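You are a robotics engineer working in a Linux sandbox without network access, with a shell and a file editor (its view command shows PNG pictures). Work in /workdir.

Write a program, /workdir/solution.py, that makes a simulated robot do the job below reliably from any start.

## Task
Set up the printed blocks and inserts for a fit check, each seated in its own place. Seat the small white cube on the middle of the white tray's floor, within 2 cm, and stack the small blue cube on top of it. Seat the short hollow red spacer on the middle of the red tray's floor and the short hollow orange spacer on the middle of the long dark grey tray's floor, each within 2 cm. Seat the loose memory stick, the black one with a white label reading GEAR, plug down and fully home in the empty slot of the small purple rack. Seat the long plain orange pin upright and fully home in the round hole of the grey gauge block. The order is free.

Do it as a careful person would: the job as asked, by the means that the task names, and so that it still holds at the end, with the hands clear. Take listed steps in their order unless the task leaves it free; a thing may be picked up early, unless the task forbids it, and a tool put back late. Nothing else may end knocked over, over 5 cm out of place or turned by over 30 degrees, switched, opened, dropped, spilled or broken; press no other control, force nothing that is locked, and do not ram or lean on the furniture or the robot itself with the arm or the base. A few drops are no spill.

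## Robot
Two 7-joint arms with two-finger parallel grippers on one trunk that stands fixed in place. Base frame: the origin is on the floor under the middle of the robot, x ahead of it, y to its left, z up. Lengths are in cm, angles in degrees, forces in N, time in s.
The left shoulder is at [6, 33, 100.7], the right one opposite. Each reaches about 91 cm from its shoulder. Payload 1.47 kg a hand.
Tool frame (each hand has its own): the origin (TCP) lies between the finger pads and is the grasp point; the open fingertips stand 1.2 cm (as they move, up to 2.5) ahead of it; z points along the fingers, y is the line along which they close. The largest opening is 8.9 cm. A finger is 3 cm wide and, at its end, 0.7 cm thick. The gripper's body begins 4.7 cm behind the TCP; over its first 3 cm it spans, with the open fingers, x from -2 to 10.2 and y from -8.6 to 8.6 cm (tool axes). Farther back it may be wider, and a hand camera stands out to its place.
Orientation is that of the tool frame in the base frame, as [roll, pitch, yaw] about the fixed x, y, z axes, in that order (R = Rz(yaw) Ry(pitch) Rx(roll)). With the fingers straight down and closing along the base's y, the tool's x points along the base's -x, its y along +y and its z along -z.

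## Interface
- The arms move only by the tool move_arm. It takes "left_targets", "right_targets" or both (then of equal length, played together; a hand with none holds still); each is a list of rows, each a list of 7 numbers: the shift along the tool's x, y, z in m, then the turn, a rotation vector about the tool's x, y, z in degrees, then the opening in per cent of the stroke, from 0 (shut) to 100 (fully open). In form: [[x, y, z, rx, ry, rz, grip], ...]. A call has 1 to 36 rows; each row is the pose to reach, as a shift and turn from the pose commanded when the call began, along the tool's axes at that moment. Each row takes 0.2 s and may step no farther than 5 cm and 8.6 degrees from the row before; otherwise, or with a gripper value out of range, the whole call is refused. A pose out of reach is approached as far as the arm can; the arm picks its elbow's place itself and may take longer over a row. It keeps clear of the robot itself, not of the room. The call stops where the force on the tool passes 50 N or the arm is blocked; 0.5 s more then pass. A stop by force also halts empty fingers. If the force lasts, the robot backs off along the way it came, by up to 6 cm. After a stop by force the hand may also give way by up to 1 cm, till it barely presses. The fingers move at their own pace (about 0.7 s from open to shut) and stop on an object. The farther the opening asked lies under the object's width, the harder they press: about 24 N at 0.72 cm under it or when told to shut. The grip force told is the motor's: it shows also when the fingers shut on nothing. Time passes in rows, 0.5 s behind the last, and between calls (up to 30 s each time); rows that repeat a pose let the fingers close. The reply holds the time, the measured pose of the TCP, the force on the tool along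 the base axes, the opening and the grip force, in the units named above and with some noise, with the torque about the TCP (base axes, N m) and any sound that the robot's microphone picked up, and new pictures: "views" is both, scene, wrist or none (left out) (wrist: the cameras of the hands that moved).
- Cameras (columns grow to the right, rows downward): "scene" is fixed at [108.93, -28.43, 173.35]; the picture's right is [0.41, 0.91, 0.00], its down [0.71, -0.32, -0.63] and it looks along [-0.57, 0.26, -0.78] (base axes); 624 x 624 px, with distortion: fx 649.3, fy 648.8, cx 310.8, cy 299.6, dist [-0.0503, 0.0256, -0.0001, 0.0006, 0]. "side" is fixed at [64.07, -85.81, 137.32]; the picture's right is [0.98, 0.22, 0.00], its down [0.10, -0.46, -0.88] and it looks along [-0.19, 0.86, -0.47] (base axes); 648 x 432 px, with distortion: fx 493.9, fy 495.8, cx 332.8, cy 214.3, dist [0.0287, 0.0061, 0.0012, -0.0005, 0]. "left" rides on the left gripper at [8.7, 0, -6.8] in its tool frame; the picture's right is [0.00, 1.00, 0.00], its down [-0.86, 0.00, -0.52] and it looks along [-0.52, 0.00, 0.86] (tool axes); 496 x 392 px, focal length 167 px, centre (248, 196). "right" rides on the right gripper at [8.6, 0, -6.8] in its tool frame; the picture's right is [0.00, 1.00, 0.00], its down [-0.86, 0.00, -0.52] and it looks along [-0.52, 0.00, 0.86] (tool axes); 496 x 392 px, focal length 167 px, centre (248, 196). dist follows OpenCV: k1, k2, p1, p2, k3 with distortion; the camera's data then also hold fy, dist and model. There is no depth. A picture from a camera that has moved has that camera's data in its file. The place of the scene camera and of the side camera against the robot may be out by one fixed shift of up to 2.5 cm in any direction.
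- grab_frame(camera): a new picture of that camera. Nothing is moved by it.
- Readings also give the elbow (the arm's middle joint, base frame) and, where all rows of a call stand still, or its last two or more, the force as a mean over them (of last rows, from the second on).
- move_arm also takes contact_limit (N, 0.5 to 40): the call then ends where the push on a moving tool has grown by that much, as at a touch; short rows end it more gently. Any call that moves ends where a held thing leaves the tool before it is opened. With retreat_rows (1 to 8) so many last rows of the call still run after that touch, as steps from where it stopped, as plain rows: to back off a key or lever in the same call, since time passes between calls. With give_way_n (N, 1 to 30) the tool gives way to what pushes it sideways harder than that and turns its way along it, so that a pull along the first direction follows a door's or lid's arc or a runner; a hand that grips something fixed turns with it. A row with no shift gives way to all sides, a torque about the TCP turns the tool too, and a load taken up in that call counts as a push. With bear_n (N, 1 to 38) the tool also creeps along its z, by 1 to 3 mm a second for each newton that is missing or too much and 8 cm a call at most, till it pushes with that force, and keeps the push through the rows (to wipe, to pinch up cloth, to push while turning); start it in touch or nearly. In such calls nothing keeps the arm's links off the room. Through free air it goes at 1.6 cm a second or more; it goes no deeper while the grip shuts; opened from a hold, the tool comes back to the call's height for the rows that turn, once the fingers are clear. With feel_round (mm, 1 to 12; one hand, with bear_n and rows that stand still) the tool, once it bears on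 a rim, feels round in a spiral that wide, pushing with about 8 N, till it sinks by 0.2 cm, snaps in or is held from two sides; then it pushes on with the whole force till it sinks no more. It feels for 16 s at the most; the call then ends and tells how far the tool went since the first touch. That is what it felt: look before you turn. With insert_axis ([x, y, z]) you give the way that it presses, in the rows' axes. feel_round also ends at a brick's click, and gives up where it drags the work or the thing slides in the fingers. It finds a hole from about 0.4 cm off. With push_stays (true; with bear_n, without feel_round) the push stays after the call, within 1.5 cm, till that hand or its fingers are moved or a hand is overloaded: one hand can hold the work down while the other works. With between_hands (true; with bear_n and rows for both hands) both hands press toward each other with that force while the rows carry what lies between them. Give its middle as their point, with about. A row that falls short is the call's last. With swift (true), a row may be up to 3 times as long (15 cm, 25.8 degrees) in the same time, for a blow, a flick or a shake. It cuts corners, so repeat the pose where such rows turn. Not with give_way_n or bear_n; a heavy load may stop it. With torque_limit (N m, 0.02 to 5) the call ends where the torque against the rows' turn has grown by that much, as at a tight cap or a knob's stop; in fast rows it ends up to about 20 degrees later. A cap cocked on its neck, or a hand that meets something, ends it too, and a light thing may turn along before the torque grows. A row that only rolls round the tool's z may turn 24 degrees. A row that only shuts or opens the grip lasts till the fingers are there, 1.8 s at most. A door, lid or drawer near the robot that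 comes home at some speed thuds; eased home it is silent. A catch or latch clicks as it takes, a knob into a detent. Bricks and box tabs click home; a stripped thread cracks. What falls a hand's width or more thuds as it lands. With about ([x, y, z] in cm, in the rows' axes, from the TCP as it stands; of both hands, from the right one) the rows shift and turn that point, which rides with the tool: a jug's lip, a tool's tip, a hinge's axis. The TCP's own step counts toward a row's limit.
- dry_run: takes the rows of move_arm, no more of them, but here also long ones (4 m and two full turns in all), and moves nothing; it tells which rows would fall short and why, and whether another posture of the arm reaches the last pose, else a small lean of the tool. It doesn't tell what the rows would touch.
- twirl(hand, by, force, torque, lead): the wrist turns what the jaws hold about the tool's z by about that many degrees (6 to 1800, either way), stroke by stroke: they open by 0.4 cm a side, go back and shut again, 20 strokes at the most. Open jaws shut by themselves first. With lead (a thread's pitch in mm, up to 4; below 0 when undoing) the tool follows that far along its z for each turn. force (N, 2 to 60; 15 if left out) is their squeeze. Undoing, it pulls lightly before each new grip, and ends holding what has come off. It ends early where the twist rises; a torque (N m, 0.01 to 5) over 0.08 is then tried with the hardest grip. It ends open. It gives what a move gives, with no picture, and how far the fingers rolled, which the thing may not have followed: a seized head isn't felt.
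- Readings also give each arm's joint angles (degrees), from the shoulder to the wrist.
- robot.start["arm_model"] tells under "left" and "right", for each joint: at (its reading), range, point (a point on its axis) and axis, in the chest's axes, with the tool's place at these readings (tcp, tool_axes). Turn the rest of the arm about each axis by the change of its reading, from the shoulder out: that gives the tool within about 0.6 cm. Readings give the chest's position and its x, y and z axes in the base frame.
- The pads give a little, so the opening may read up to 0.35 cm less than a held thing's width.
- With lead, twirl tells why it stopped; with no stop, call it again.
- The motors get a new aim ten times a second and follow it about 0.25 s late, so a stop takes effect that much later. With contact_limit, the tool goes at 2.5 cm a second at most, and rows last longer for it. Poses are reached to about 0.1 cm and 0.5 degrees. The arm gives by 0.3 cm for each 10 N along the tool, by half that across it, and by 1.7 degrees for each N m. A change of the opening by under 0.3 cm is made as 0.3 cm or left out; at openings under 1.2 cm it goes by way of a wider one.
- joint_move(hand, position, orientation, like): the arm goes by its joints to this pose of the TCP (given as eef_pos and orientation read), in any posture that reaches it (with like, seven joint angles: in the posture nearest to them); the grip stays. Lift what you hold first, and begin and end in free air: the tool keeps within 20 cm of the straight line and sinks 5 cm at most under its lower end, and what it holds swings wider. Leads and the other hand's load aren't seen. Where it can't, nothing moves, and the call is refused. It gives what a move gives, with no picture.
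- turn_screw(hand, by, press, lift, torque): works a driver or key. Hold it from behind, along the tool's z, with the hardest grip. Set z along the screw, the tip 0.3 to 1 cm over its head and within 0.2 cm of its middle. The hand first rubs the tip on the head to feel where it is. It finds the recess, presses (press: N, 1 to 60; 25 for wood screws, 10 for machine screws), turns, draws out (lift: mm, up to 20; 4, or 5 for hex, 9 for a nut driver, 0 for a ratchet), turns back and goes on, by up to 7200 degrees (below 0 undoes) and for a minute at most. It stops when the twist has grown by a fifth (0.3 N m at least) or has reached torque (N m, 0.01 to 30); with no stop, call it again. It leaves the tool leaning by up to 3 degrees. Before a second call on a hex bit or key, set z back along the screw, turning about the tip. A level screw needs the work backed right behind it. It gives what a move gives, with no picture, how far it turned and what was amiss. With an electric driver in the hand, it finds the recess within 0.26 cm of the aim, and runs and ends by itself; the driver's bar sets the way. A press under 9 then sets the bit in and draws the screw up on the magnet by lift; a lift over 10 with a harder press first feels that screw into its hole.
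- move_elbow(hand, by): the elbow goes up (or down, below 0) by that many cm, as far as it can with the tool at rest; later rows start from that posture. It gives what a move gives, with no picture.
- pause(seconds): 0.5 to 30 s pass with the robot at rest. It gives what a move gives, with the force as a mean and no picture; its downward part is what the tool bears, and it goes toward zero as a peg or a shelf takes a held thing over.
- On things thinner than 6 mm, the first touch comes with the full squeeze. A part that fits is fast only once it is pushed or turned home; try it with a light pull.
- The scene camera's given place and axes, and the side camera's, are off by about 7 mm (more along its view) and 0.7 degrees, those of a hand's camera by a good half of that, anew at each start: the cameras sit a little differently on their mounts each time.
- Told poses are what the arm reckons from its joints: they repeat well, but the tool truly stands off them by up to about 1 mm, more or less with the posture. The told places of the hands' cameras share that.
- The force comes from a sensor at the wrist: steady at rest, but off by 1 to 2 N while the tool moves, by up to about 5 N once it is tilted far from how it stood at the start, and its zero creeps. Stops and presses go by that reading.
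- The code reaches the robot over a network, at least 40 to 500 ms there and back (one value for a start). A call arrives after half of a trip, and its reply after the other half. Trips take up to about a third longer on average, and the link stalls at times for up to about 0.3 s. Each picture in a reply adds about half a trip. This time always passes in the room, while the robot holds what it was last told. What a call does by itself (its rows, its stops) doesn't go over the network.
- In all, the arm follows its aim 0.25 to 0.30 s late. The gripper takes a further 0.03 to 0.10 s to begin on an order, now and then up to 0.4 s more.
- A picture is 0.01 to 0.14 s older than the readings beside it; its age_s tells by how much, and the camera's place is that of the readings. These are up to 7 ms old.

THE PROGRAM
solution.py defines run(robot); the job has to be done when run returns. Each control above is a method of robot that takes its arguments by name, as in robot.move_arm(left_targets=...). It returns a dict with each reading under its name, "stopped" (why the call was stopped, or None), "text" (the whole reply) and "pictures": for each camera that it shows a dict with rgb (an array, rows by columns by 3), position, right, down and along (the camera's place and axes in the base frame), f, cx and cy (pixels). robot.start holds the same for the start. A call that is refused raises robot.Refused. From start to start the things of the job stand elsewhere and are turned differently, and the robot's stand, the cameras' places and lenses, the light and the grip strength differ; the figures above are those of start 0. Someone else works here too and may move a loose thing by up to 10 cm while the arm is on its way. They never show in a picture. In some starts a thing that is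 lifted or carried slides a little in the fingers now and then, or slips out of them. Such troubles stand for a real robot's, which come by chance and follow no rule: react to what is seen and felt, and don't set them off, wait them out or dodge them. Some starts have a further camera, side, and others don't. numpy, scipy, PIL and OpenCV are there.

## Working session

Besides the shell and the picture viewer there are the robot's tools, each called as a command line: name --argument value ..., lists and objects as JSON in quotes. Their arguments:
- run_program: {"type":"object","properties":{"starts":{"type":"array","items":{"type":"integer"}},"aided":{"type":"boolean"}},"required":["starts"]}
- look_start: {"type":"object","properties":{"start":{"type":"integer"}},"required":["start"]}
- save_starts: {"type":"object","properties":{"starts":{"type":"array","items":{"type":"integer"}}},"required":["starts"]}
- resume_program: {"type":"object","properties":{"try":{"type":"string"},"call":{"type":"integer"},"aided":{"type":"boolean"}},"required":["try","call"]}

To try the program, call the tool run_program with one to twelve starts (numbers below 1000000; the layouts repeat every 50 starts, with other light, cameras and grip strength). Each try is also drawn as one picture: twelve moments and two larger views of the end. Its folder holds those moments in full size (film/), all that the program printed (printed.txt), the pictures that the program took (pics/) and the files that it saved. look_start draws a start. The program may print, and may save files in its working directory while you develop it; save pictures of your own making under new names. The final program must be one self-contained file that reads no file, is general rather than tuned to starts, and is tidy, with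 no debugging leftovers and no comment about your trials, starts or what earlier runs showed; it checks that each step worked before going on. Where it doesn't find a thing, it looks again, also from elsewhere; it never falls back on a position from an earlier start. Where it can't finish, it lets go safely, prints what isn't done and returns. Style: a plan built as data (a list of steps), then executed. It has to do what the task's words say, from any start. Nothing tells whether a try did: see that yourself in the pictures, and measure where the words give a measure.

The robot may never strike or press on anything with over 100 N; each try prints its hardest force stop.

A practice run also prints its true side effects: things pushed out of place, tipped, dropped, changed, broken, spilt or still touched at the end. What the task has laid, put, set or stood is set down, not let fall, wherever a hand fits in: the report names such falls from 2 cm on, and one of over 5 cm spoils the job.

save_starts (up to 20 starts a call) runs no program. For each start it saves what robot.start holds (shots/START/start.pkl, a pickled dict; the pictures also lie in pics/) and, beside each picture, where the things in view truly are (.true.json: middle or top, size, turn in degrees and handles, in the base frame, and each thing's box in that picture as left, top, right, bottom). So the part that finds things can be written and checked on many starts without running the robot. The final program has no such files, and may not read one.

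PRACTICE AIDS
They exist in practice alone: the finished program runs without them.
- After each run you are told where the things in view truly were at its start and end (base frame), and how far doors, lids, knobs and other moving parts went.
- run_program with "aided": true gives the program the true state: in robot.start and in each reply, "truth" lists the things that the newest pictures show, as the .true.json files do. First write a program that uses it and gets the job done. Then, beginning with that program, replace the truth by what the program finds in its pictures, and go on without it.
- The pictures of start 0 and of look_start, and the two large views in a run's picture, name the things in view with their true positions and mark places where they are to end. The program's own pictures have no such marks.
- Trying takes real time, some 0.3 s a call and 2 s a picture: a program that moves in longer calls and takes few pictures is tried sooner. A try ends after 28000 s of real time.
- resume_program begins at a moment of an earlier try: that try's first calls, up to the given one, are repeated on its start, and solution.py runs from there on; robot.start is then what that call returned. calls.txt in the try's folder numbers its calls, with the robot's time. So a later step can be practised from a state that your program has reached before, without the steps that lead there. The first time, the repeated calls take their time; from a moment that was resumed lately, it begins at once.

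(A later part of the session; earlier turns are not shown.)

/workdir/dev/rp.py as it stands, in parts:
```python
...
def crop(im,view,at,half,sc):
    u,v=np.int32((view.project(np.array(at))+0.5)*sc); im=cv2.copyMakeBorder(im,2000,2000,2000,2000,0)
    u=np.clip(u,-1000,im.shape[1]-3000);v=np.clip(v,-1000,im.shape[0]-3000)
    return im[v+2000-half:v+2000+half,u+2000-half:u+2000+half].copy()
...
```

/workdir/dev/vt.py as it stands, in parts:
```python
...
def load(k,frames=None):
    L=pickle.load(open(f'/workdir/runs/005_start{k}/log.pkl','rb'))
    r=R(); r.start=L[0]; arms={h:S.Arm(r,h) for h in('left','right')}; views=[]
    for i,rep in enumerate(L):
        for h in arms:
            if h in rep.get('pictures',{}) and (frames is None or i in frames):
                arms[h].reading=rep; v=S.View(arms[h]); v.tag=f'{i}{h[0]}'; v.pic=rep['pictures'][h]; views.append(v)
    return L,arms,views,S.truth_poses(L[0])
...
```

run_program --starts '[40,41,42,43,44,45,46,47,48,49]'

```text
start 40: the program ran to its end; ended at 372 s after 173 calls; force stops 0; side effects: none; picture: runs/040_start40/film.png
truly, at the start (base frame, cm): printed test cube middle [38.5, 14.4, 91.0], turned 84.0 degrees; finished parts tray top [63.2, 3.7, 90.3], turned 83.0 degrees; printed test cube middle [49.0, -4.2, 91.0], turned -8.0 degrees; printed spacer middle [38.5, -26.4, 91.0], turned 33.0 degrees; scrap tray top [59.0, -25.9, 90.3], turned 161.0 degrees; printed spacer middle [36.8, -0.6, 91.0], turned -59.0 degrees; small prints tray top [53.7, 35.2, 90.3], turned -16.0 degrees; memory stick middle [44.1, 7.0, 93.9], turned -90.0 degrees; left rack slot top [45.0, -13.3, 90.4], turned -90.0 degrees; printed test pin middle [32.6, 9.2, 93.0], turned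 43.0 degrees; gauge bore top [45.0, 8.0, 90.5], turned -90.0 degrees; memory stick middle [45.0, -16.7, 93.0], turned -90.0 degrees; bore gauge middle [45.0, 8.0, 91.7], turned -90.0 degrees; stick rack middle [45.0, -15.0, 90.7], turned -90.0 degrees; scrap tray middle [59.0, -25.9, 91.7], turned 161.0 degrees; printer purge button middle [71.9, 21.5, 105.2], slid to -0.0 (shut 0.0, open 0.2)
truly, at the end (base frame, cm): printed test cube middle [63.3, 3.7, 91.4], turned 158.0 degrees; finished parts tray top [63.2, 3.7, 90.3], turned 83.0 degrees; printed test cube middle [63.3, 3.7, 93.4], turned -7.0 degrees; printed spacer middle [58.9, -26.0, 91.4], turned 40.0 degrees; scrap tray top [59.0, -25.9, 90.3], turned 161.0 degrees; printed spacer middle [53.7, 35.2, 91.4], turned -52.0 degrees; small prints tray top [53.7, 35.2, 90.3], turned -16.0 degrees; memory stick middle [45.0, -13.3, 93.0], turned -90.0 degrees; left rack slot top [45.0, -13.3, 90.4], turned -90.0 degrees; printed test pin middle [45.1, 8.0, 93.5], turned 46.0 degrees; gauge bore top [45.1, 8.0, 90.5], turned -90.0 degrees; small prints tray middle [53.7, 35.2, 91.2], turned -16.0 degrees
truly, parts that move: printer purge button slides from 0 (shut) to 2 (open) mm: -0 at the start, -0 to -0 on the way, -0 at the end; printer print button slides from 0 (shut) to 2 (open) mm: -0 at the start, -0 to -0 on the way, -0 at the end; printer heat button slides from 0 (shut) to 2 (open) mm: -0 at the start, -0 to -0 on the way, -0 at the end; printer stop button slides from 0 (shut) to 2 (open) mm: -0 at the start, -0 to -0 on the way, -0 at the end; printer load button slides from 0 (shut) to 2 (open) mm: -0 at the start, -0 to -0 on the way, -0 at the end; printer bed out button slides from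 0 (shut) to 2 (open) mm: -0 at the start, -0 to -0 on the way, -0 at the end; printer power switch turns from -12 (shut) to 12 (open) degrees: 12 at the start, 12 to 12 on the way, 12 at the end; printer unload button slides from 0 (shut) to 2 (open) mm: -0 at the start, -0 to -0 on the way, -0 at the end
Everything is seated.

start 41: the program ran to its end; ended at 437 s after 228 calls; force stops 0; side effects: none; picture: runs/040_start41/film.png
truly, at the start (base frame, cm): printed test cube middle [44.1, 14.6, 91.0], turned 20.0 degrees; finished parts tray top [73.0, 1.5, 90.3], turned -90.0 degrees; printed test cube middle [61.5, -10.1, 91.0], turned 62.0 degrees; printed spacer middle [50.0, -19.8, 91.0], turned -104.0 degrees; scrap tray top [60.4, -32.5, 90.3], turned -66.0 degrees; printed spacer middle [46.9, -7.6, 91.0], turned 27.0 degrees; small prints tray top [48.9, 41.0, 90.3], turned -111.0 degrees; memory stick middle [54.1, 12.0, 93.9], turned -90.0 degrees; left rack slot top [55.0, -8.3, 90.4], turned -90.0 degrees; printed test pin middle [56.2, 6.0, 93.0], turned 44.0 degrees; gauge bore top [55.0, 13.0, 90.5], turned -90.0 degrees; memory stick middle [55.0, -11.7, 93.0], turned -90.0 degrees; stick rack middle [55.0, -10.0, 90.7], turned -90.0 degrees; bore gauge middle [55.0, 13.0, 91.7], turned -90.0 degrees; scrap tray middle [60.4, -32.5, 91.7], turned -66.0 degrees; small prints tray middle [48.9, 41.0, 91.2], turned -111.0 degrees
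truly, at the end (base frame, cm): printed test cube middle [73.1, 1.5, 91.4], turned 15.0 degrees; finished parts tray top [73.0, 1.5, 90.3], turned -90.0 degrees; printed test cube middle [73.1, 1.5, 93.4], turned 135.0 degrees; printed spacer middle [60.4, -32.5, 91.4], turned -104.0 degrees; scrap tray top [60.4, -32.5, 90.3], turned -66.0 degrees; printed spacer middle [48.9, 40.9, 91.4], turned 30.0 degrees; small prints tray top [48.9, 41.0, 90.3], turned -111.0 degrees; memory stick middle [55.0, -8.4, 93.0], turned 90.0 degrees; left rack slot top [55.0, -8.3, 90.4], turned -90.0 degrees; printed test pin middle [55.0, 12.9, 93.5], turned 37.0 degrees; gauge bore top [55.0, 12.9, 90.5], turned -90.0 degrees; small prints tray middle [48.9, 41.0, 91.2], turned -111.0 degrees
truly, parts that move: printer power switch turns from -12 (shut) to 12 (open) degrees: 12 at the start, 12 to 12 on the way, 12 at the end; printer unload button slides from 0 (shut) to 2 (open) mm: -0 at the start, -0 to -0 on the way, -0 at the end; printer home button slides from 0 (shut) to 2 (open) mm: -0 at the start, -0 to -0 on the way, -0 at the end; printer print button slides from 0 (shut) to 2 (open) mm: -0 at the start, -0 to -0 on the way, -0 at the end; printer stop button slides from 0 (shut) to 2 (open) mm: -0 at the start, -0 to -0 on the way, -0 at the end; printer purge button slides from 0 (shut) to 2 (open) mm: -0 at the start, -0 to -0 on the way, -0 at the end
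stick: stopped in row 5 (left hand): the held thing left the tool; the commanded pose is now the measured one
Everything is seated.

start 42: the program ran to its end; ended at 461 s after 204 calls; force stops 0; side effects: none; picture: runs/040_start42/film.png
truly, at the start (base frame, cm): printed test cube middle [47.3, -0.7, 91.0], turned -121.0 degrees; finished parts tray top [73.0, -3.5, 90.3], turned -90.0 degrees; printed test cube middle [58.6, -7.7, 91.0], turned -24.0 degrees; printed spacer middle [60.4, -34.8, 91.0], turned 131.0 degrees; scrap tray top [73.1, -28.6, 90.3], turned 6.0 degrees; printed spacer middle [47.5, 15.2, 91.0], turned 108.0 degrees; small prints tray top [57.9, 51.1, 90.3], turned -141.0 degrees; memory stick middle [54.1, 7.0, 93.9], turned -90.0 degrees; left rack slot top [55.0, -13.3, 90.4], turned -90.0 degrees; printed test pin middle [41.6, -3.6, 93.0], turned -10.0 degrees; gauge bore top [55.0, 8.0, 90.5], turned -90.0 degrees; memory stick middle [55.0, -16.7, 93.0], turned -90.0 degrees; bore gauge middle [55.0, 8.0, 91.7], turned -90.0 degrees; stick rack middle [55.0, -15.0, 90.7], turned -90.0 degrees
truly, at the end (base frame, cm): printed test cube middle [73.0, -3.5, 91.4], turned -30.0 degrees; finished parts tray top [73.0, -3.5, 90.3], turned -90.0 degrees; printed test cube middle [72.9, -3.6, 93.4], turned -31.0 degrees; printed spacer middle [73.2, -28.7, 91.4], turned 134.0 degrees; scrap tray top [73.1, -28.6, 90.3], turned 6.0 degrees; printed spacer middle [57.8, 51.0, 91.4], turned 112.0 degrees; small prints tray top [57.9, 51.1, 90.3], turned -141.0 degrees; memory stick middle [54.9, -13.2, 93.0], turned 90.0 degrees; left rack slot top [55.0, -13.3, 90.4], turned -90.0 degrees; printed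 test pin middle [54.9, 7.9, 93.5], turned -12.0 degrees; gauge bore top [55.0, 7.9, 90.5], turned -91.0 degrees; small prints tray middle [57.9, 51.1, 91.2], turned -141.0 degrees
truly, parts that move: printer print button slides from 0 (shut) to 2 (open) mm: -0 at the start, -0 to -0 on the way, -0 at the end; printer stop button slides from 0 (shut) to 2 (open) mm: -0 at the start, -0 to -0 on the way, -0 at the end; printer purge button slides from 0 (shut) to 2 (open) mm: -0 at the start, -0 to -0 on the way, -0 at the end; printer bed out button slides from 0 (shut) to 2 (open) mm: -0 at the start, -0 to -0 on the way, -0 at the end; dryer start button slides from 0 (shut) to 2 (open) mm: -0 at the start, -0 to -0 on the way, -0 at the end; printer unload button slides from 0 (shut) to 2 (open) mm: -0 at the start, -0 to -0 on the way, -0 at the end; printer power switch turns from -12 (shut) to 12 (open) degrees: 12 at the start, 12 to 12 on the way, 12 at the end; printer home button slides from 0 (shut) to 2 (open) mm: -0 at the start, -0 to -0 on the way, -0 at the end
blue cube: the fingers did not close on the blue cube
Everything is seated.

start 43: the program ran to its end; ended at 431 s after 208 calls; force stops 0; side effects: none; picture: runs/040_start43/film.png
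truly, at the start (base frame, cm): printed test cube middle [44.7, 12.8, 91.0], turned 61.0 degrees; finished parts tray top [71.5, 8.5, 90.3], turned 102.0 degrees; printed test cube middle [47.2, 8.0, 91.0], turned 47.0 degrees; printed spacer middle [61.5, -37.5, 91.0], turned -137.0 degrees; scrap tray top [74.8, -23.3, 90.3], turned 13.0 degrees; printed spacer middle [48.1, -24.1, 91.0], turned -177.0 degrees; small prints tray top [51.2, 44.1, 90.3], turned 128.0 degrees; memory stick middle [54.1, 12.0, 93.9], turned -90.0 degrees; left rack slot top [55.0, -8.3, 90.4], turned -90.0 degrees; printed test pin middle [41.8, 21.9, 93.0], turned -149.0 degrees; gauge bore top [55.0, 13.0, 90.5], turned -90.0 degrees; memory stick middle [55.0, -11.7, 93.0], turned -90.0 degrees; stick rack middle [55.0, -10.0, 90.7], turned -90.0 degrees; bore gauge middle [55.0, 13.0, 91.7], turned -90.0 degrees
truly, at the end (base frame, cm): printed test cube middle [71.7, 8.5, 91.4], turned 42.0 degrees; finished parts tray top [71.5, 8.5, 90.3], turned 102.0 degrees; printed test cube middle [71.6, 8.5, 93.4], turned 42.0 degrees; printed spacer middle [74.9, -23.4, 91.4], turned -117.0 degrees; scrap tray top [74.8, -23.3, 90.3], turned 12.0 degrees; printed spacer middle [51.1, 44.1, 91.4], turned -172.0 degrees; small prints tray top [51.2, 44.1, 90.3], turned 128.0 degrees; memory stick middle [55.0, -8.3, 93.0], turned 90.0 degrees; left rack slot top [55.1, -8.3, 90.4], turned -90.0 degrees; printed test pin middle [55.1, 12.9, 93.5], turned -149.0 degrees; gauge bore top [55.1, 12.9, 90.5], turned -91.0 degrees; small prints tray middle [51.2, 44.1, 91.2], turned 128.0 degrees
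truly, parts that move: printer print button slides from 0 (shut) to 2 (open) mm: -0 at the start, -0 to -0 on the way, -0 at the end; printer stop button slides from 0 (shut) to 2 (open) mm: -0 at the start, -0 to -0 on the way, -0 at the end; printer purge button slides from 0 (shut) to 2 (open) mm: -0 at the start, -0 to -0 on the way, -0 at the end; printer load button slides from 0 (shut) to 2 (open) mm: -0 at the start, -0 to -0 on the way, -0 at the end; printer bed out button slides from 0 (shut) to 2 (open) mm: -0 at the start, -0 to -0 on the way, -0 at the end; dryer start button slides from 0 (shut) to 2 (open) mm: -0 at the start, -0 to -0 on the way, -0 at the end; printer home button slides from 0 (shut) to 2 (open) mm: -0 at the start, -0 to -0 on the way, -0 at the end; printer unload button slides from 0 (shut) to 2 (open) mm: -0 at the start, -0 to -0 on the way, -0 at the end
orange spacer: the fingers did not close on the orange spacer
Everything is seated.

start 44: the program ran to its end; ended at 403 s after 188 calls; force stops 0; side effects: none; picture: runs/040_start44/film.png
truly, at the start (base frame, cm): printed test cube middle [45.8, -4.4, 91.0], turned -148.0 degrees; finished parts tray top [66.7, -4.1, 90.3], turned 92.0 degrees; printed test cube middle [49.9, -11.6, 91.0], turned -15.0 degrees; printed spacer middle [61.8, -46.3, 91.0], turned 43.0 degrees; scrap tray top [68.6, -32.3, 90.3], turned 84.0 degrees; printed spacer middle [37.0, -11.6, 91.0], turned -28.0 degrees; small prints tray top [57.7, 37.2, 90.3], turned -13.0 degrees; memory stick middle [49.1, 2.0, 93.9], turned -90.0 degrees; left rack slot top [50.0, -18.3, 90.4], turned -90.0 degrees; printed test pin middle [53.6, 23.6, 93.0], turned 170.0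 degrees; gauge bore top [50.0, 3.0, 90.5], turned -90.0 degrees; bore gauge middle [50.0, 3.0, 91.7], turned -90.0 degrees; memory stick middle [50.0, -21.7, 93.0], turned -90.0 degrees; stick rack middle [50.0, -20.0, 90.7], turned -90.0 degrees; finished parts tray middle [66.7, -4.1, 91.5], turned 92.0 degrees; printer purge button middle [76.9, 16.5, 105.2], slid to -0.0 (shut 0.0, open 0.2)
truly, at the end (base frame, cm): printed test cube middle [66.8, -4.1, 91.4], turned -147.0 degrees; finished parts tray top [66.7, -4.1, 90.3], turned 92.0 degrees; printed test cube middle [66.8, -4.2, 93.4], turned -13.0 degrees; printed spacer middle [68.7, -32.3, 91.4], turned 50.0 degrees; scrap tray top [68.6, -32.3, 90.3], turned 84.0 degrees; printed spacer middle [57.7, 37.2, 91.4], turned -20.0 degrees; small prints tray top [57.7, 37.2, 90.3], turned -13.0 degrees; memory stick middle [50.0, -18.3, 93.0], turned 90.0 degrees; left rack slot top [50.1, -18.2, 90.4], turned -90.0 degrees; printed test pin middle [50.2, 2.9, 93.5], turned 164.0 degrees; gauge bore top [50.2, 2.9, 90.5], turned -90.0 degrees
truly, parts that move: printer purge button slides from 0 (shut) to 2 (open) mm: -0 at the start, -0 to -0 on the way, -0 at the end; printer print button slides from 0 (shut) to 2 (open) mm: -0 at the start, -0 to -0 on the way, -0 at the end; printer home button slides from 0 (shut) to 2 (open) mm: -0 at the start, -0 to -0 on the way, -0 at the end; printer stop button slides from 0 (shut) to 2 (open) mm: -0 at the start, -0 to -0 on the way, -0 at the end; dryer start button slides from 0 (shut) to 2 (open) mm: -0 at the start, -0 to -0 on the way, -0 at the end; printer power switch turns from -12 (shut) to 12 (open) degrees: 12 at the start, 12 to 12 on the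 way, 12 at the end; printer unload button slides from 0 (shut) to 2 (open) mm: -0 at the start, -0 to -0 on the way, -0 at the end; printer bed out button slides from 0 (shut) to 2 (open) mm: -0 at the start, -0 to -0 on the way, -0 at the end
Everything is seated.

start 45: the program ran to its end; ended at 372 s after 170 calls; force stops 0; side effects: none; picture: runs/040_start45/film.png
truly, at the start (base frame, cm): printed test cube middle [32.4, 6.5, 91.0], turned 19.0 degrees; finished parts tray top [59.2, -8.0, 90.3], turned -98.0 degrees; printed test cube middle [38.9, -1.8, 91.0], turned -149.0 degrees; printed spacer middle [39.0, -30.0, 91.0], turned -90.0 degrees; scrap tray top [49.5, -34.7, 90.3], turned -82.0 degrees; printed spacer middle [36.5, 5.9, 91.0], turned -169.0 degrees; small prints tray top [44.9, 47.1, 90.3], turned 35.0 degrees; memory stick middle [44.1, 7.0, 93.9], turned -90.0 degrees; left rack slot top [45.0, -13.3, 90.4], turned -90.0 degrees; printed test pin middle [32.0, 11.7, 93.0], turned 87.0 degrees; gauge bore top [45.0, 8.0, 90.5], turned -90.0 degrees; bore gauge middle [45.0, 8.0, 91.7], turned -90.0 degrees; memory stick middle [45.0, -16.7, 93.0], turned -90.0 degrees; stick rack middle [45.0, -15.0, 90.7], turned -90.0 degrees; finished parts tray middle [59.2, -8.0, 91.5], turned -98.0 degrees; printer purge button middle [71.9, 21.5, 105.2], slid to -0.0 (shut 0.0, open 0.2)
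truly, at the end (base frame, cm): printed test cube middle [59.2, -8.0, 91.4], turned 23.0 degrees; finished parts tray top [59.2, -8.0, 90.3], turned -98.0 degrees; printed test cube middle [59.2, -8.0, 93.4], turned -143.0 degrees; printed spacer middle [49.5, -34.7, 91.4], turned -88.0 degrees; scrap tray top [49.5, -34.7, 90.3], turned -82.0 degrees; printed spacer middle [44.8, 47.1, 91.4], turned 175.0 degrees; small prints tray top [44.9, 47.1, 90.3], turned 35.0 degrees; memory stick middle [45.0, -13.3, 93.0], turned -90.0 degrees; left rack slot top [45.0, -13.3, 90.4], turned -90.0 degrees; printed test pin middle [45.0, 8.0, 93.5], turned 86.0 degrees; gauge bore top [45.0, 8.0, 90.5], turned -90.0 degrees; small prints tray middle [44.9, 47.1, 91.2], turned 35.0 degrees; scrap tray middle [49.5, -34.7, 91.7], turned -82.0 degrees
truly, parts that move: printer purge button slides from 0 (shut) to 2 (open) mm: -0 at the start, -0 to -0 on the way, -0 at the end; printer print button slides from 0 (shut) to 2 (open) mm: -0 at the start, -0 to -0 on the way, -0 at the end; printer heat button slides from 0 (shut) to 2 (open) mm: -0 at the start, -0 to -0 on the way, -0 at the end; printer stop button slides from 0 (shut) to 2 (open) mm: -0 at the start, -0 to -0 on the way, -0 at the end; printer unload button slides from 0 (shut) to 2 (open) mm: -0 at the start, -0 to -0 on the way, -0 at the end; printer power switch turns from -12 (shut) to 12 (open) degrees: 12 at the start, 12 to 12 on the way, 12 at the end; printer home button slides from 0 (shut) to 2 (open) mm: -0 at the start, -0 to -0 on the way, -0 at the end
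Everything is seated.

start 46: the program ran to its end; ended at 372 s after 180 calls; force stops 0; side effects: none; picture: runs/040_start46/film.png
truly, at the start (base frame, cm): printed test cube middle [38.0, 6.5, 91.0], turned 53.0 degrees; finished parts tray top [65.2, -3.2, 90.3], turned -103.0 degrees; printed test cube middle [45.6, -13.3, 91.0], turned -100.0 degrees; printed spacer middle [50.4, -42.2, 91.0], turned -5.0 degrees; scrap tray top [59.5, -27.4, 90.3], turned -9.0 degrees; printed spacer middle [39.1, 2.1, 91.0], turned 52.0 degrees; small prints tray top [42.5, 38.8, 90.3], turned 99.0 degrees; memory stick middle [49.1, 7.0, 93.9], turned -90.0 degrees; left rack slot top [50.0, -13.3, 90.4], turned -90.0 degrees; printed test pin middle [63.6, 17.0, 93.0], turned 155.0 degrees; gauge bore top [50.0, 8.0, 90.5], turned -90.0 degrees; bore gauge middle [50.0, 8.0, 91.7], turned -90.0 degrees; memory stick middle [50.0, -16.7, 93.0], turned -90.0 degrees; stick rack middle [50.0, -15.0, 90.7], turned -90.0 degrees; small prints tray middle [42.5, 38.8, 91.2], turned 99.0 degrees; scrap tray middle [59.5, -27.4, 91.7], turned -9.0 degrees
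truly, at the end (base frame, cm): printed test cube middle [65.3, -3.2, 91.4], turned 48.0 degrees; finished parts tray top [65.2, -3.2, 90.3], turned -103.0 degrees; printed test cube middle [65.3, -3.3, 93.4], turned -103.0 degrees; printed spacer middle [59.5, -27.5, 91.4], turned 0.0 degrees; scrap tray top [59.5, -27.4, 90.3], turned -9.0 degrees; printed spacer middle [42.6, 38.8, 91.4], turned 63.0 degrees; small prints tray top [42.5, 38.8, 90.3], turned 99.0 degrees; memory stick middle [50.0, -13.4, 93.0], turned 90.0 degrees; left rack slot top [50.1, -13.3, 90.4], turned -90.0 degrees; printed test pin middle [50.0, 7.9, 93.5], turned 160.0 degrees; gauge bore top [50.1, 7.9, 90.5], turned -90.0 degrees; small prints tray middle [42.5, 38.8, 91.2], turned 99.0 degrees
truly, parts that move: printer print button slides from 0 (shut) to 2 (open) mm: -0 at the start, -0 to -0 on the way, -0 at the end; printer stop button slides from 0 (shut) to 2 (open) mm: -0 at the start, -0 to -0 on the way, -0 at the end; printer power switch turns from -12 (shut) to 12 (open) degrees: 12 at the start, 12 to 12 on the way, 12 at the end; printer unload button slides from 0 (shut) to 2 (open) mm: -0 at the start, -0 to -0 on the way, -0 at the end; printer home button slides from 0 (shut) to 2 (open) mm: -0 at the start, -0 to -0 on the way, -0 at the end; printer purge button slides from 0 (shut) to 2 (open) mm: -0 at the start, -0 to -0 on the way, -0 at the end; printer bed out button slides from 0 (shut) to 2 (open) mm: -0 at the start, -0 to -0 on the way, -0 at the end; printer heat button slides from 0 (shut) to 2 (open) mm: -0 at the start, -0 to -0 on the way, -0 at the end
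Everything is seated.

start 47: the program ran to its end; ended at 388 s after 210 calls; force stops 0; side effects: none; picture: runs/040_start47/film.png
truly, at the start (base frame, cm): printed test cube middle [37.2, 9.9, 91.0], turned -132.0 degrees; finished parts tray top [61.2, 4.5, 90.3], turned 94.0 degrees; printed test cube middle [51.5, -15.5, 91.0], turned -56.0 degrees; printed spacer middle [47.4, -29.0, 91.0], turned 164.0 degrees; scrap tray top [65.3, -22.6, 90.3], turned 70.0 degrees; printed spacer middle [33.7, -12.2, 91.0], turned -94.0 degrees; small prints tray top [50.9, 40.3, 90.3], turned -99.0 degrees; memory stick middle [44.1, 12.0, 93.9], turned -90.0 degrees; left rack slot top [45.0, -8.3, 90.4], turned -90.0 degrees; printed test pin middle [39.0, 16.3, 93.0], turned -120.0 degrees; gauge bore top [45.0, 13.0, 90.5], turned -90.0 degrees; memory stick middle [45.0, -11.7, 93.0], turned -90.0 degrees; bore gauge middle [45.0, 13.0, 91.7], turned -90.0 degrees; stick rack middle [45.0, -10.0, 90.7], turned -90.0 degrees; finished parts tray middle [61.2, 4.5, 91.5], turned 94.0 degrees; printer purge button middle [71.9, 26.5, 105.2], slid to -0.0 (shut 0.0, open 0.2)
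truly, at the end (base frame, cm): printed test cube middle [61.2, 4.5, 91.4], turned -131.0 degrees; finished parts tray top [61.2, 4.5, 90.3], turned 94.0 degrees; printed test cube middle [61.3, 4.5, 93.4], turned -56.0 degrees; printed spacer middle [65.3, -22.5, 91.4], turned 162.0 degrees; scrap tray top [65.3, -22.6, 90.3], turned 70.0 degrees; printed spacer middle [51.0, 40.3, 91.4], turned -26.0 degrees; small prints tray top [50.9, 40.3, 90.3], turned -99.0 degrees; memory stick middle [45.0, -8.4, 93.0], turned -90.0 degrees; left rack slot top [45.0, -8.3, 90.4], turned -90.0 degrees; printed test pin middle [45.1, 12.8, 93.5], turned -122.0 degrees; gauge bore top [45.1, 12.9, 90.5], turned -90.0 degrees; small prints tray middle [50.9, 40.3, 91.2], turned -99.0 degrees
truly, parts that move: printer purge button slides from 0 (shut) to 2 (open) mm: -0 at the start, -0 to -0 on the way, -0 at the end; printer print button slides from 0 (shut) to 2 (open) mm: -0 at the start, -0 to -0 on the way, -0 at the end; printer heat button slides from 0 (shut) to 2 (open) mm: -0 at the start, -0 to -0 on the way, -0 at the end; printer stop button slides from 0 (shut) to 2 (open) mm: -0 at the start, -0 to -0 on the way, -0 at the end; dryer start button slides from 0 (shut) to 2 (open) mm: -0 at the start, -0 to -0 on the way, -0 at the end; printer gantry slides from 0 (shut) to 162 (open) mm: 0 at the start, 0 to 0 on the way, 0 at the end; printer power switch turns from -12 (shut) to 12 (open) degrees: 12 at the start, 12 to 12 on the way, 12 at the end
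stick: the stick cannot be left at its goal
Everything is seated.

start 48: the program ran to its end; ended at 350 s after 181 calls; force stops 0; side effects: none; picture: runs/040_start48/film.png
truly, at the start (base frame, cm): printed test cube middle [47.3, 7.7, 91.0], turned 66.0 degrees; finished parts tray top [74.9, -4.7, 90.3], turned -95.0 degrees; printed test cube middle [53.5, -23.2, 91.0], turned 52.0 degrees; printed spacer middle [53.0, -36.5, 91.0], turned 167.0 degrees; scrap tray top [65.6, -29.4, 90.3], turned 92.0 degrees; printed spacer middle [46.5, -28.5, 91.0], turned -12.0 degrees; small prints tray top [56.5, 45.7, 90.3], turned 17.0 degrees; memory stick middle [54.1, 7.0, 93.9], turned -90.0 degrees; left rack slot top [55.0, -13.3, 90.4], turned -90.0 degrees; printed test pin middle [65.7, 22.5, 93.0], turned -119.0 degrees; gauge bore top [55.0, 8.0, 90.5], turned -90.0 degrees; memory stick middle [55.0, -16.7, 93.0], turned -90.0 degrees; bore gauge middle [55.0, 8.0, 91.7], turned -90.0 degrees; stick rack middle [55.0, -15.0, 90.7], turned -90.0 degrees; scrap tray middle [65.6, -29.4, 91.7], turned 92.0 degrees
truly, at the end (base frame, cm): printed test cube middle [74.9, -4.6, 91.4], turned 24.0 degrees; finished parts tray top [74.9, -4.7, 90.3], turned -95.0 degrees; printed test cube middle [75.0, -4.5, 93.4], turned 40.0 degrees; printed spacer middle [65.6, -29.3, 91.4], turned 173.0 degrees; scrap tray top [65.6, -29.4, 90.3], turned 92.0 degrees; printed spacer middle [56.6, 45.6, 91.4], turned 65.0 degrees; small prints tray top [56.5, 45.7, 90.3], turned 17.0 degrees; memory stick middle [55.0, -13.1, 93.0], turned 90.0 degrees; left rack slot top [55.0, -13.3, 90.4], turned -90.0 degrees; printed test pin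 middle [55.1, 8.0, 93.5], turned -127.0 degrees; gauge bore top [55.0, 8.0, 90.5], turned -90.0 degrees; small prints tray middle [56.5, 45.7, 91.2], turned 17.0 degrees
truly, parts that move: printer print button slides from 0 (shut) to 2 (open) mm: -0 at the start, -0 to -0 on the way, -0 at the end; printer stop button slides from 0 (shut) to 2 (open) mm: -0 at the start, -0 to -0 on the way, -0 at the end; printer power switch turns from -12 (shut) to 12 (open) degrees: 12 at the start, 12 to 12 on the way, 12 at the end; printer load button slides from 0 (shut) to 2 (open) mm: -0 at the start, -0 to -0 on the way, -0 at the end; printer unload button slides from 0 (shut) to 2 (open) mm: -0 at the start, -0 to -0 on the way, -0 at the end; printer home button slides from 0 (shut) to 2 (open) mm: -0 at the start, -0 to -0 on the way, -0 at the end; printer bed out button slides from 0 (shut) to 2 (open) mm: -0 at the start, -0 to -0 on the way, -0 at the end; printer purge button slides from 0 (shut) to 2 (open) mm: -0 at the start, -0 to -0 on the way, -0 at the end
Everything is seated.

start 49: the program ran to its end; ended at 403 s after 192 calls; force stops 0; side effects: none; picture: runs/040_start49/film.png
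truly, at the start (base frame, cm): printed test cube middle [32.3, 1.5, 91.0], turned 94.0 degrees; finished parts tray top [63.1, 1.3, 90.3], turned -82.0 degrees; printed test cube middle [50.0, -1.5, 91.0], turned -58.0 degrees; printed spacer middle [46.0, -29.0, 91.0], turned -45.0 degrees; scrap tray top [59.4, -23.2, 90.3], turned 163.0 degrees; printed spacer middle [36.9, -1.7, 91.0], turned -79.0 degrees; small prints tray top [44.4, 46.5, 90.3], turned -159.0 degrees; memory stick middle [44.1, 7.0, 93.9], turned -90.0 degrees; left rack slot top [45.0, -13.3, 90.4], turned -90.0 degrees; printed test pin middle [38.2, 12.4, 93.0], turned -166.0 degrees; gauge bore top [45.0, 8.0, 90.5], turned -90.0 degrees; memory stick middle [45.0, -16.7, 93.0], turned -90.0 degrees; stick rack middle [45.0, -15.0, 90.7], turned -90.0 degrees; bore gauge middle [45.0, 8.0, 91.7], turned -90.0 degrees; scrap tray middle [59.4, -23.2, 91.7], turned 163.0 degrees; printer purge button middle [71.9, 21.5, 105.2], slid to -0.0 (shut 0.0, open 0.2)
truly, at the end (base frame, cm): printed test cube middle [63.1, 1.3, 91.4], turned 97.0 degrees; finished parts tray top [63.1, 1.3, 90.3], turned -82.0 degrees; printed test cube middle [63.1, 1.4, 93.4], turned -53.0 degrees; printed spacer middle [59.4, -23.2, 91.4], turned -48.0 degrees; scrap tray top [59.4, -23.2, 90.3], turned 163.0 degrees; printed spacer middle [44.4, 46.4, 91.4], turned 12.0 degrees; small prints tray top [44.4, 46.5, 90.3], turned -159.0 degrees; memory stick middle [45.0, -13.3, 93.0], turned -90.0 degrees; left rack slot top [45.0, -13.3, 90.4], turned -90.0 degrees; printed test pin middle [45.1, 8.2, 93.5], turned -173.0 degrees; gauge bore top [45.1, 8.1, 90.5], turned -90.0 degrees; small prints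 tray middle [44.4, 46.5, 91.2], turned -159.0 degrees
truly, parts that move: printer purge button slides from 0 (shut) to 2 (open) mm: -0 at the start, -0 to -0 on the way, -0 at the end; printer print button slides from 0 (shut) to 2 (open) mm: -0 at the start, -0 to -0 on the way, -0 at the end; printer heat button slides from 0 (shut) to 2 (open) mm: -0 at the start, -0 to -0 on the way, -0 at the end; printer home button slides from 0 (shut) to 2 (open) mm: -0 at the start, -0 to -0 on the way, -0 at the end; printer stop button slides from 0 (shut) to 2 (open) mm: -0 at the start, -0 to -0 on the way, -0 at the end; printer load button slides from 0 (shut) to 2 (open) mm: -0 at the start, -0 to -0 on the way, -0 at the end; printer bed out button slides from 0 (shut) to 2 (open) mm: -0 at the start, -0 to -0 on the way, -0 at the end; printer power switch turns from -12 (shut) to 12 (open) degrees: 12 at the start, 12 to 12 on the way, 12 at the end
red spacer: the fingers did not close on the red spacer
Everything is seated.
```

View /workdir/runs/040_start41/film.png

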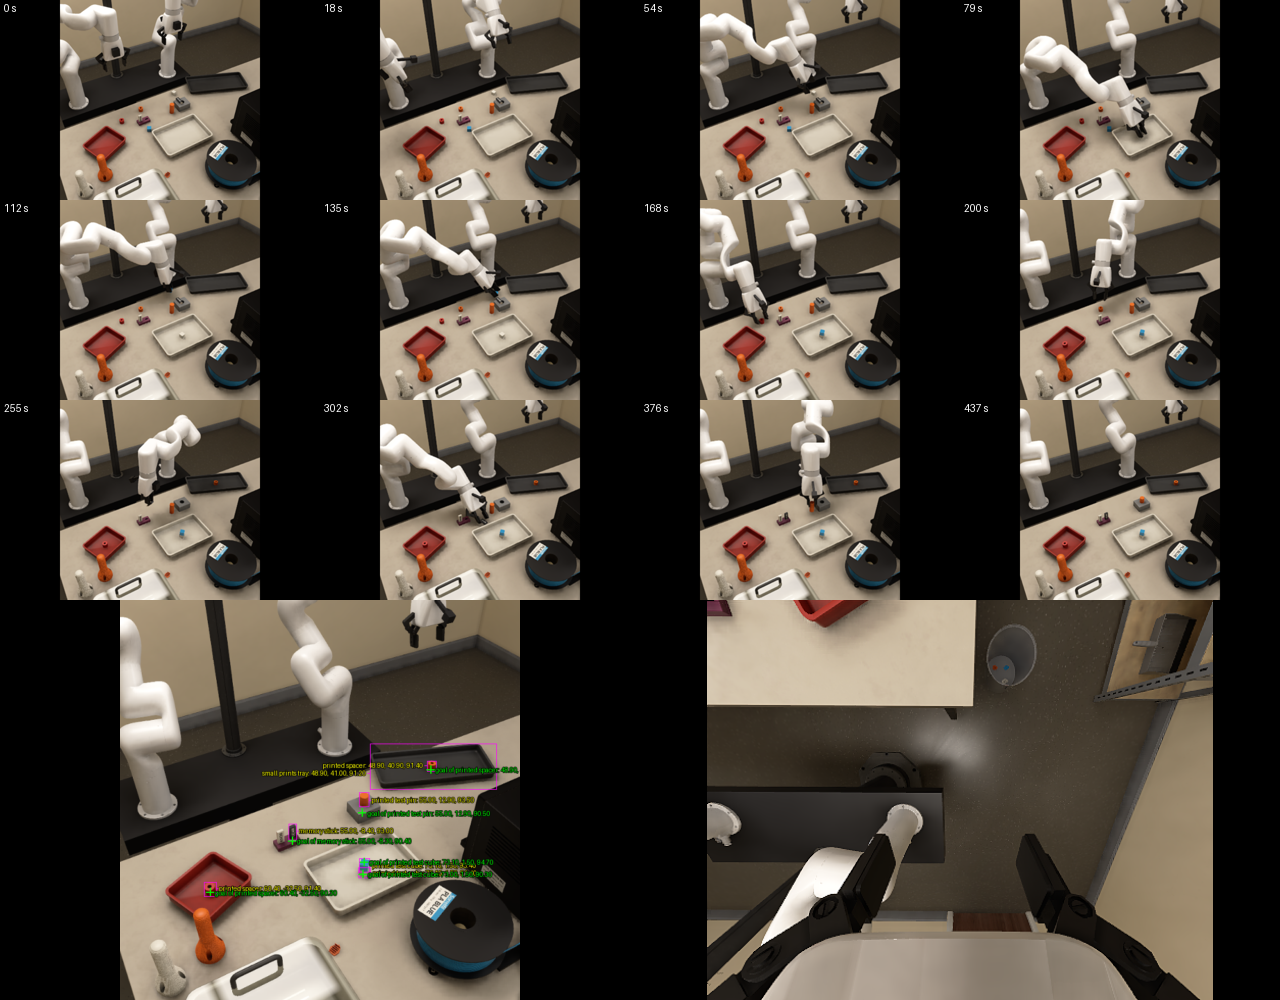

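View /workdir/runs/040_start47/film.png

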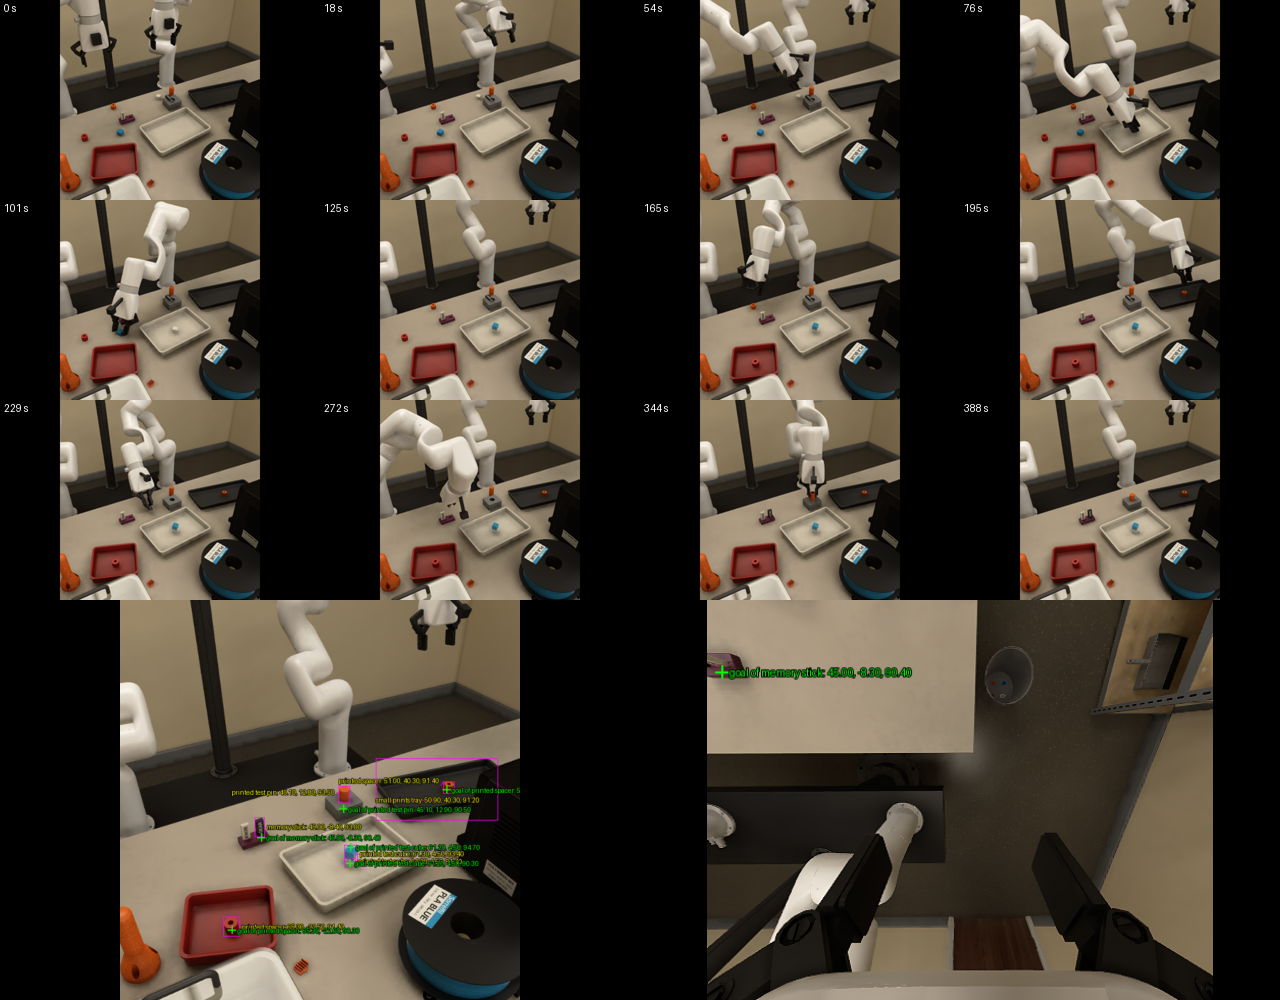

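```bash
cd /workdir && ls runs/040_start41 runs/040_start41/film && ls runs/040_start41/pics | tail -15 && cat dev/judge.py | head -60; grep -n "cannot be left" -B25 -A10 solution.py
```

```text
runs/040_start41:
calls.txt
film
film.png
pics
printed.txt
solution.py

runs/040_start41/film:
00_0s.png
01_18s.png
02_54s.png
03_79s.png
04_112s.png
05_135s.png
06_168s.png
07_200s.png
08_255s.png
09_302s.png
10_376s.png
11_437s.png
234_left.png
244_left.json
244_left.png
247_left.json
247_left.png
250_left.json
250_left.png
253_left.json
253_left.png
258_right.json
258_right.png
261_right.json
261_right.png
264_right.json
264_right.png
"""judge.py runs... : mishaps and oddities per run"""
import sys,re
for d in sys.argv[1:]:
    T=open(d+'/trace.txt').read().splitlines()
    odd=[l[:120] for l in T if re.search('DROP|MISHAP|REFUSED|Traceback|Error|none|relay|blocker|hold_seen| find |None n=0',l)]
    print('==',d,T[-1],'taps',sum(' lower ' in l for l in T)); print('\n'.join('   '+l for l in odd[:24]),'...%d more'%(len(odd)-24) if len(odd)>24 else '') if odd else 0
1537-            raise Mishap(f"the fingers met something over the {name}")
1538-        if touch is not None or lying:
1539-            arm.move(route.pick.raised(0 if touch is None else touch + gap))
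1540-        arm.close_on(width)
1541-        if not arm.holds(width):
1542-            raise Mishap(f"the fingers did not close on the {name}")
1543-        self.load, self.carrier = route.load, arm
1544-        arm.rise(CLEARANCE)
1545-
1546-    def check_grip(self):
1547-        if not self.carrier.holds(self.load.width):
1548-            raise Mishap(f"the {self.load.name} is no longer in the fingers")
1549-
1550-    def ending(self, goal):
1551-        """The pose in which the load is best left, and the hand's pose for that."""
1552-        arm, terrain, options = self.carrier, self.scene.terrain(), []
1553-        for cost, end in endings(terrain, arm, self.load, goal, leeway=0.25):
1554-            hand = arm.unwound(end.carrier(self.load.hold))
1555-            carry = way(terrain, arm, arm.pose, hand.raised(goal.depth + 2), self.load)
1556-            turning = min(abs(wrap(hand.heading - arm.pose.heading)) / 30, 0.8)
1557-            options.append((cost + turning + self.risk(carry, self.load), end, hand, carry))
1558-        self.make_way_for(arm)
1559-        for _, end, hand, carry in sorted(options, key=first)[:8]:
1560-            if arm.can_follow(carry, [hand]):
1561-                return end, hand
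1562:        raise Mishap(f"the {self.load.name} cannot be left at its goal")
1563-
1564-    def bring(self, goal_of, base=None):
1565-        """Carries the load over its goal, checking its hold and its base there; returns its ending."""
1566-        arm, name = self.carrier, self.load.name
1567-        looked_at = None
1568-        for _ in range(5):
1569-            goal = goal_of()
1570-            end, hand = self.ending(goal)
1571-            over = hand.raised(goal.depth + 2)
1572-            if looked_at and len(looked_at.way_to(over, 1.5, 10)) == 1:
```

```bash
cd /workdir && cat > /tmp/endcrops.py <<'EOF'
import glob, json, numpy as np, cv2
from PIL import Image, ImageDraw
T={40:((63.2,3.7),(59,-25.9),(53.7,35.2),(45,-13.3),(45,8)),
41:((73,1.5),(60.4,-32.5),(48.9,41),(55,-8.3),(55,13)),
42:((73,-3.5),(73.1,-28.6),(57.9,51.1),(55,-13.3),(55,8)),
43:((71.5,8.5),(74.8,-23.3),(51.2,44.1),(55,-8.3),(55,13)),
44:((66.7,-4.1),(68.6,-32.3),(57.7,37.2),(50,-18.3),(50,3)),
45:((59.2,-8),(49.5,-34.7),(44.9,47.1),(45,-13.3),(45,8)),
46:((65.2,-3.2),(59.5,-27.4),(42.5,38.8),(50,-13.3),(50,8)),
47:((61.2,4.5),(65.3,-22.6),(50.9,40.3),(45,-8.3),(45,13)),
48:((74.9,-4.7),(65.6,-29.4),(56.5,45.7),(55,-13.3),(55,8)),
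49:((63.1,1.3),(59.4,-23.2),(44.4,46.5),(45,-13.3),(45,8))}
sheet=Image.new('RGB',(5*250,4*250))
sheet2=Image.new('RGB',(10*128,3*128))
for k,(s,pl) in enumerate(T.items()):
    d=f'runs/040_start{s}'
    js=sorted(glob.glob(d+'/pics/*scene.json'))
    im=Image.open(sorted(glob.glob(d+'/film/*.png'))[-1]).convert('RGB')
    c=json.load(open(js[0]))
    if k==0: print(im.size,c.keys(),js)
    W=Image.open(js[0].replace('.json','.png')).size[0]
    sc=im.size[0]/W
    def px(p,z):
        v=np.array([*p,z])-np.array(c['position'])
        x,y,w=v@np.array(c['right']),v@np.array(c['down']),v@np.array(c['along'])
        return (c['cx']+c['f']*x/w)*sc,(c['cy']+c['f']*y/w)*sc
    for j,i in enumerate((3,4)):
        u,v=px(pl[i],93); r=36*sc
        t=im.crop((int(u-r),int(v-r),int(u+r),int(v+r))).resize((250,250),Image.BICUBIC)
        ImageDraw.Draw(t).text((3,3),str(s),fill='yellow')
        sheet.paste(t,((k%5)*250,(j*2+k//5)*250))
    for i in range(3):
        u,v=px(pl[i],92); r=28*sc
        t=im.crop((int(u-r),int(v-r),int(u+r),int(v+r))).resize((128,128),Image.BICUBIC)
        ImageDraw.Draw(t).text((3,3),str(s),fill='yellow')
        sheet2.paste(t,(k*128,i*128))
sheet.save('/tmp/end_inserts.png'); sheet2.save('/tmp/end_blocks.png')
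EOF
python /tmp/endcrops.py; cmp solution.py runs/040_start49/solution.py && echo same; grep -n "#" solution.py | head -40
```

```text
(640, 400) dict_keys(['position', 'right', 'down', 'along', 'f', 'cx', 'cy', 'fy', 'dist', 'model', 'age_s']) ['runs/040_start40/pics/000_scene.json']
same
37:# ------------------------------------------------------------------------------------------ poses
102:# ----------------------------------------------------------------------------------------- things
123:    hollow: np.ndarray = None       # the ring of a hole or a tray's inside
124:    floor: float = None             # how high a tray's inside lies
136:    period: float                   # it looks the same after a turn by this much; 0 if it is round
137:    leans: tuple = (0,)             # the ways it can rest
138:    slopes: tuple = ()              # and lie after a fall, with one end propped on something
139:    bare: float = None              # how much of its foot the fingers leave free; None if it is not to be lifted
176:SLOT = np.array([0, 1.7])           # the rack's empty slot; the other stick stands opposite
192:# What a thing is taken for when it has fallen onto its narrow side.
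194:# Where a thing's middle is when it is home in a hole, in the axes of what has the hole.
198:# -------------------------------------------------------------------------- the hand and its room
202:CAMERA = np.array([8.7, 0, 6.8])    # in the hand's own axes
236:CLEARANCE = 1.3                     # how high over things a hand or its load passes
237:TALL = 9.0                          # anything higher is not a thing of the job, and a fall from higher is a long one
238:CELL = 0.2                          # the maps of the bench have cells of this size
296:# ------------------------------------------------------------------------------------------- arms
304:    FLIP = np.diag([1.0, -1.0, -1.0])       # from a hand's own axes to the tool's
306:    SQUEEZE = 1.5                           # the fingers are told to close this far under a thing's width
308:    EASY_POSTURE = (-10, -42, -20, 112, -9, 98, -27)    # when parked, with all joints far from their ends
317:        self.mount_error = np.zeros(6)      # the camera's true shift and turn against its told place, in its own axes
319:        self.heading = self.bearing(self.read("eef_pos"))     # headings are read as the nearest to this one
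443:# --------------------------------------------------------------------------------------- pictures
445:# Colours against the bench's, as ranges of lightness, chroma (both logarithmic) and hue.
459:DIRECTIONS = 8                      # edges are sorted into so many directions
460:BEHIND = -1e4                       # the pixel given to a point behind the camera
468:    normals: np.ndarray             # of the two faces that meet at each point
469:    smooth: np.ndarray              # the side of a round part, which is an edge only in outline
564:        self.slack = np.zeros(3)    # how far the hand truly stood off its reading
624:            if colour == "white":       # which in a shadow is only lighter than what is round it
729:    share: float                    # how much of the thing is not hidden
751:# ---------------------------------------------------------------------------------- finding things
875:RESTING = np.array([1.0, 1.0, 0, 15, 0])    # the doubts of a resting thing's pose
876:HELD = np.array([0.2, 0.1, 0.2, 0, 0])      # and of a held one's
877:# The likeness that a thing needs where it is expected, anywhere in several views, and nearby in a single view.
887:        self.last = {}              # where each thing that is not tracked now was last, or should be
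1108:# --------------------------------------------------------------------------------------- planning
1110:HOVER = 7.0                         # a hand looks from this high over where it takes a thing
1111:SKIM = 0.2                          # the fingers stay this far over what a lying thing rests on
1112:PLAYS = (1.1, 0.7, 0.3)             # gaps to choose from between each finger and the thing
```

```bash
cd /workdir && sed -i "s|sc=im.size\[0\]/W|sc=400/Image.open(js[0].replace('.json','.png')).size[1]; ox=(640-W*sc)/2|; s|return (c\['cx'\]+c\['f'\]\*x/w)\*sc,|return ox+(c['cx']+c['f']*x/w)*sc,|" /tmp/endcrops.py && python /tmp/endcrops.py; for s in 40 41 42 43 44 45 46 47 48 49; do echo $s $(ls runs/040_start$s/pics/*.png | xargs -n1 basename | tail -8); done
```

```text
(640, 400) dict_keys(['position', 'right', 'down', 'along', 'f', 'cx', 'cy', 'fy', 'dist', 'model', 'age_s']) ['runs/040_start40/pics/000_scene.json']
40 171_right.png 181_right.png 184_right.png 188_right.png 193_left.png 198_right.png 201_right.png 204_right.png
41 234_left.png 244_left.png 247_left.png 250_left.png 253_left.png 258_right.png 261_right.png 264_right.png
42 209_left.png 219_left.png 222_left.png 225_left.png 229_left.png 233_right.png 236_right.png 239_right.png
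43 213_left.png 223_left.png 226_left.png 229_left.png 233_left.png 237_right.png 240_right.png 243_right.png
44 194_left.png 204_left.png 207_left.png 210_left.png 213_left.png 218_right.png 221_right.png 224_right.png
45 170_right.png 181_right.png 184_right.png 187_right.png 192_left.png 196_right.png 199_right.png 203_right.png
46 183_left.png 193_left.png 196_left.png 199_left.png 203_left.png 207_right.png 210_right.png 213_right.png
47 213_left.png 223_left.png 226_left.png 229_left.png 233_left.png 237_right.png 240_right.png 244_right.png
48 182_left.png 192_left.png 195_left.png 199_left.png 202_left.png 206_right.png 210_right.png 213_right.png
49 194_right.png 204_right.png 207_right.png 210_right.png 215_left.png 219_right.png 222_right.png 226_right.png
```

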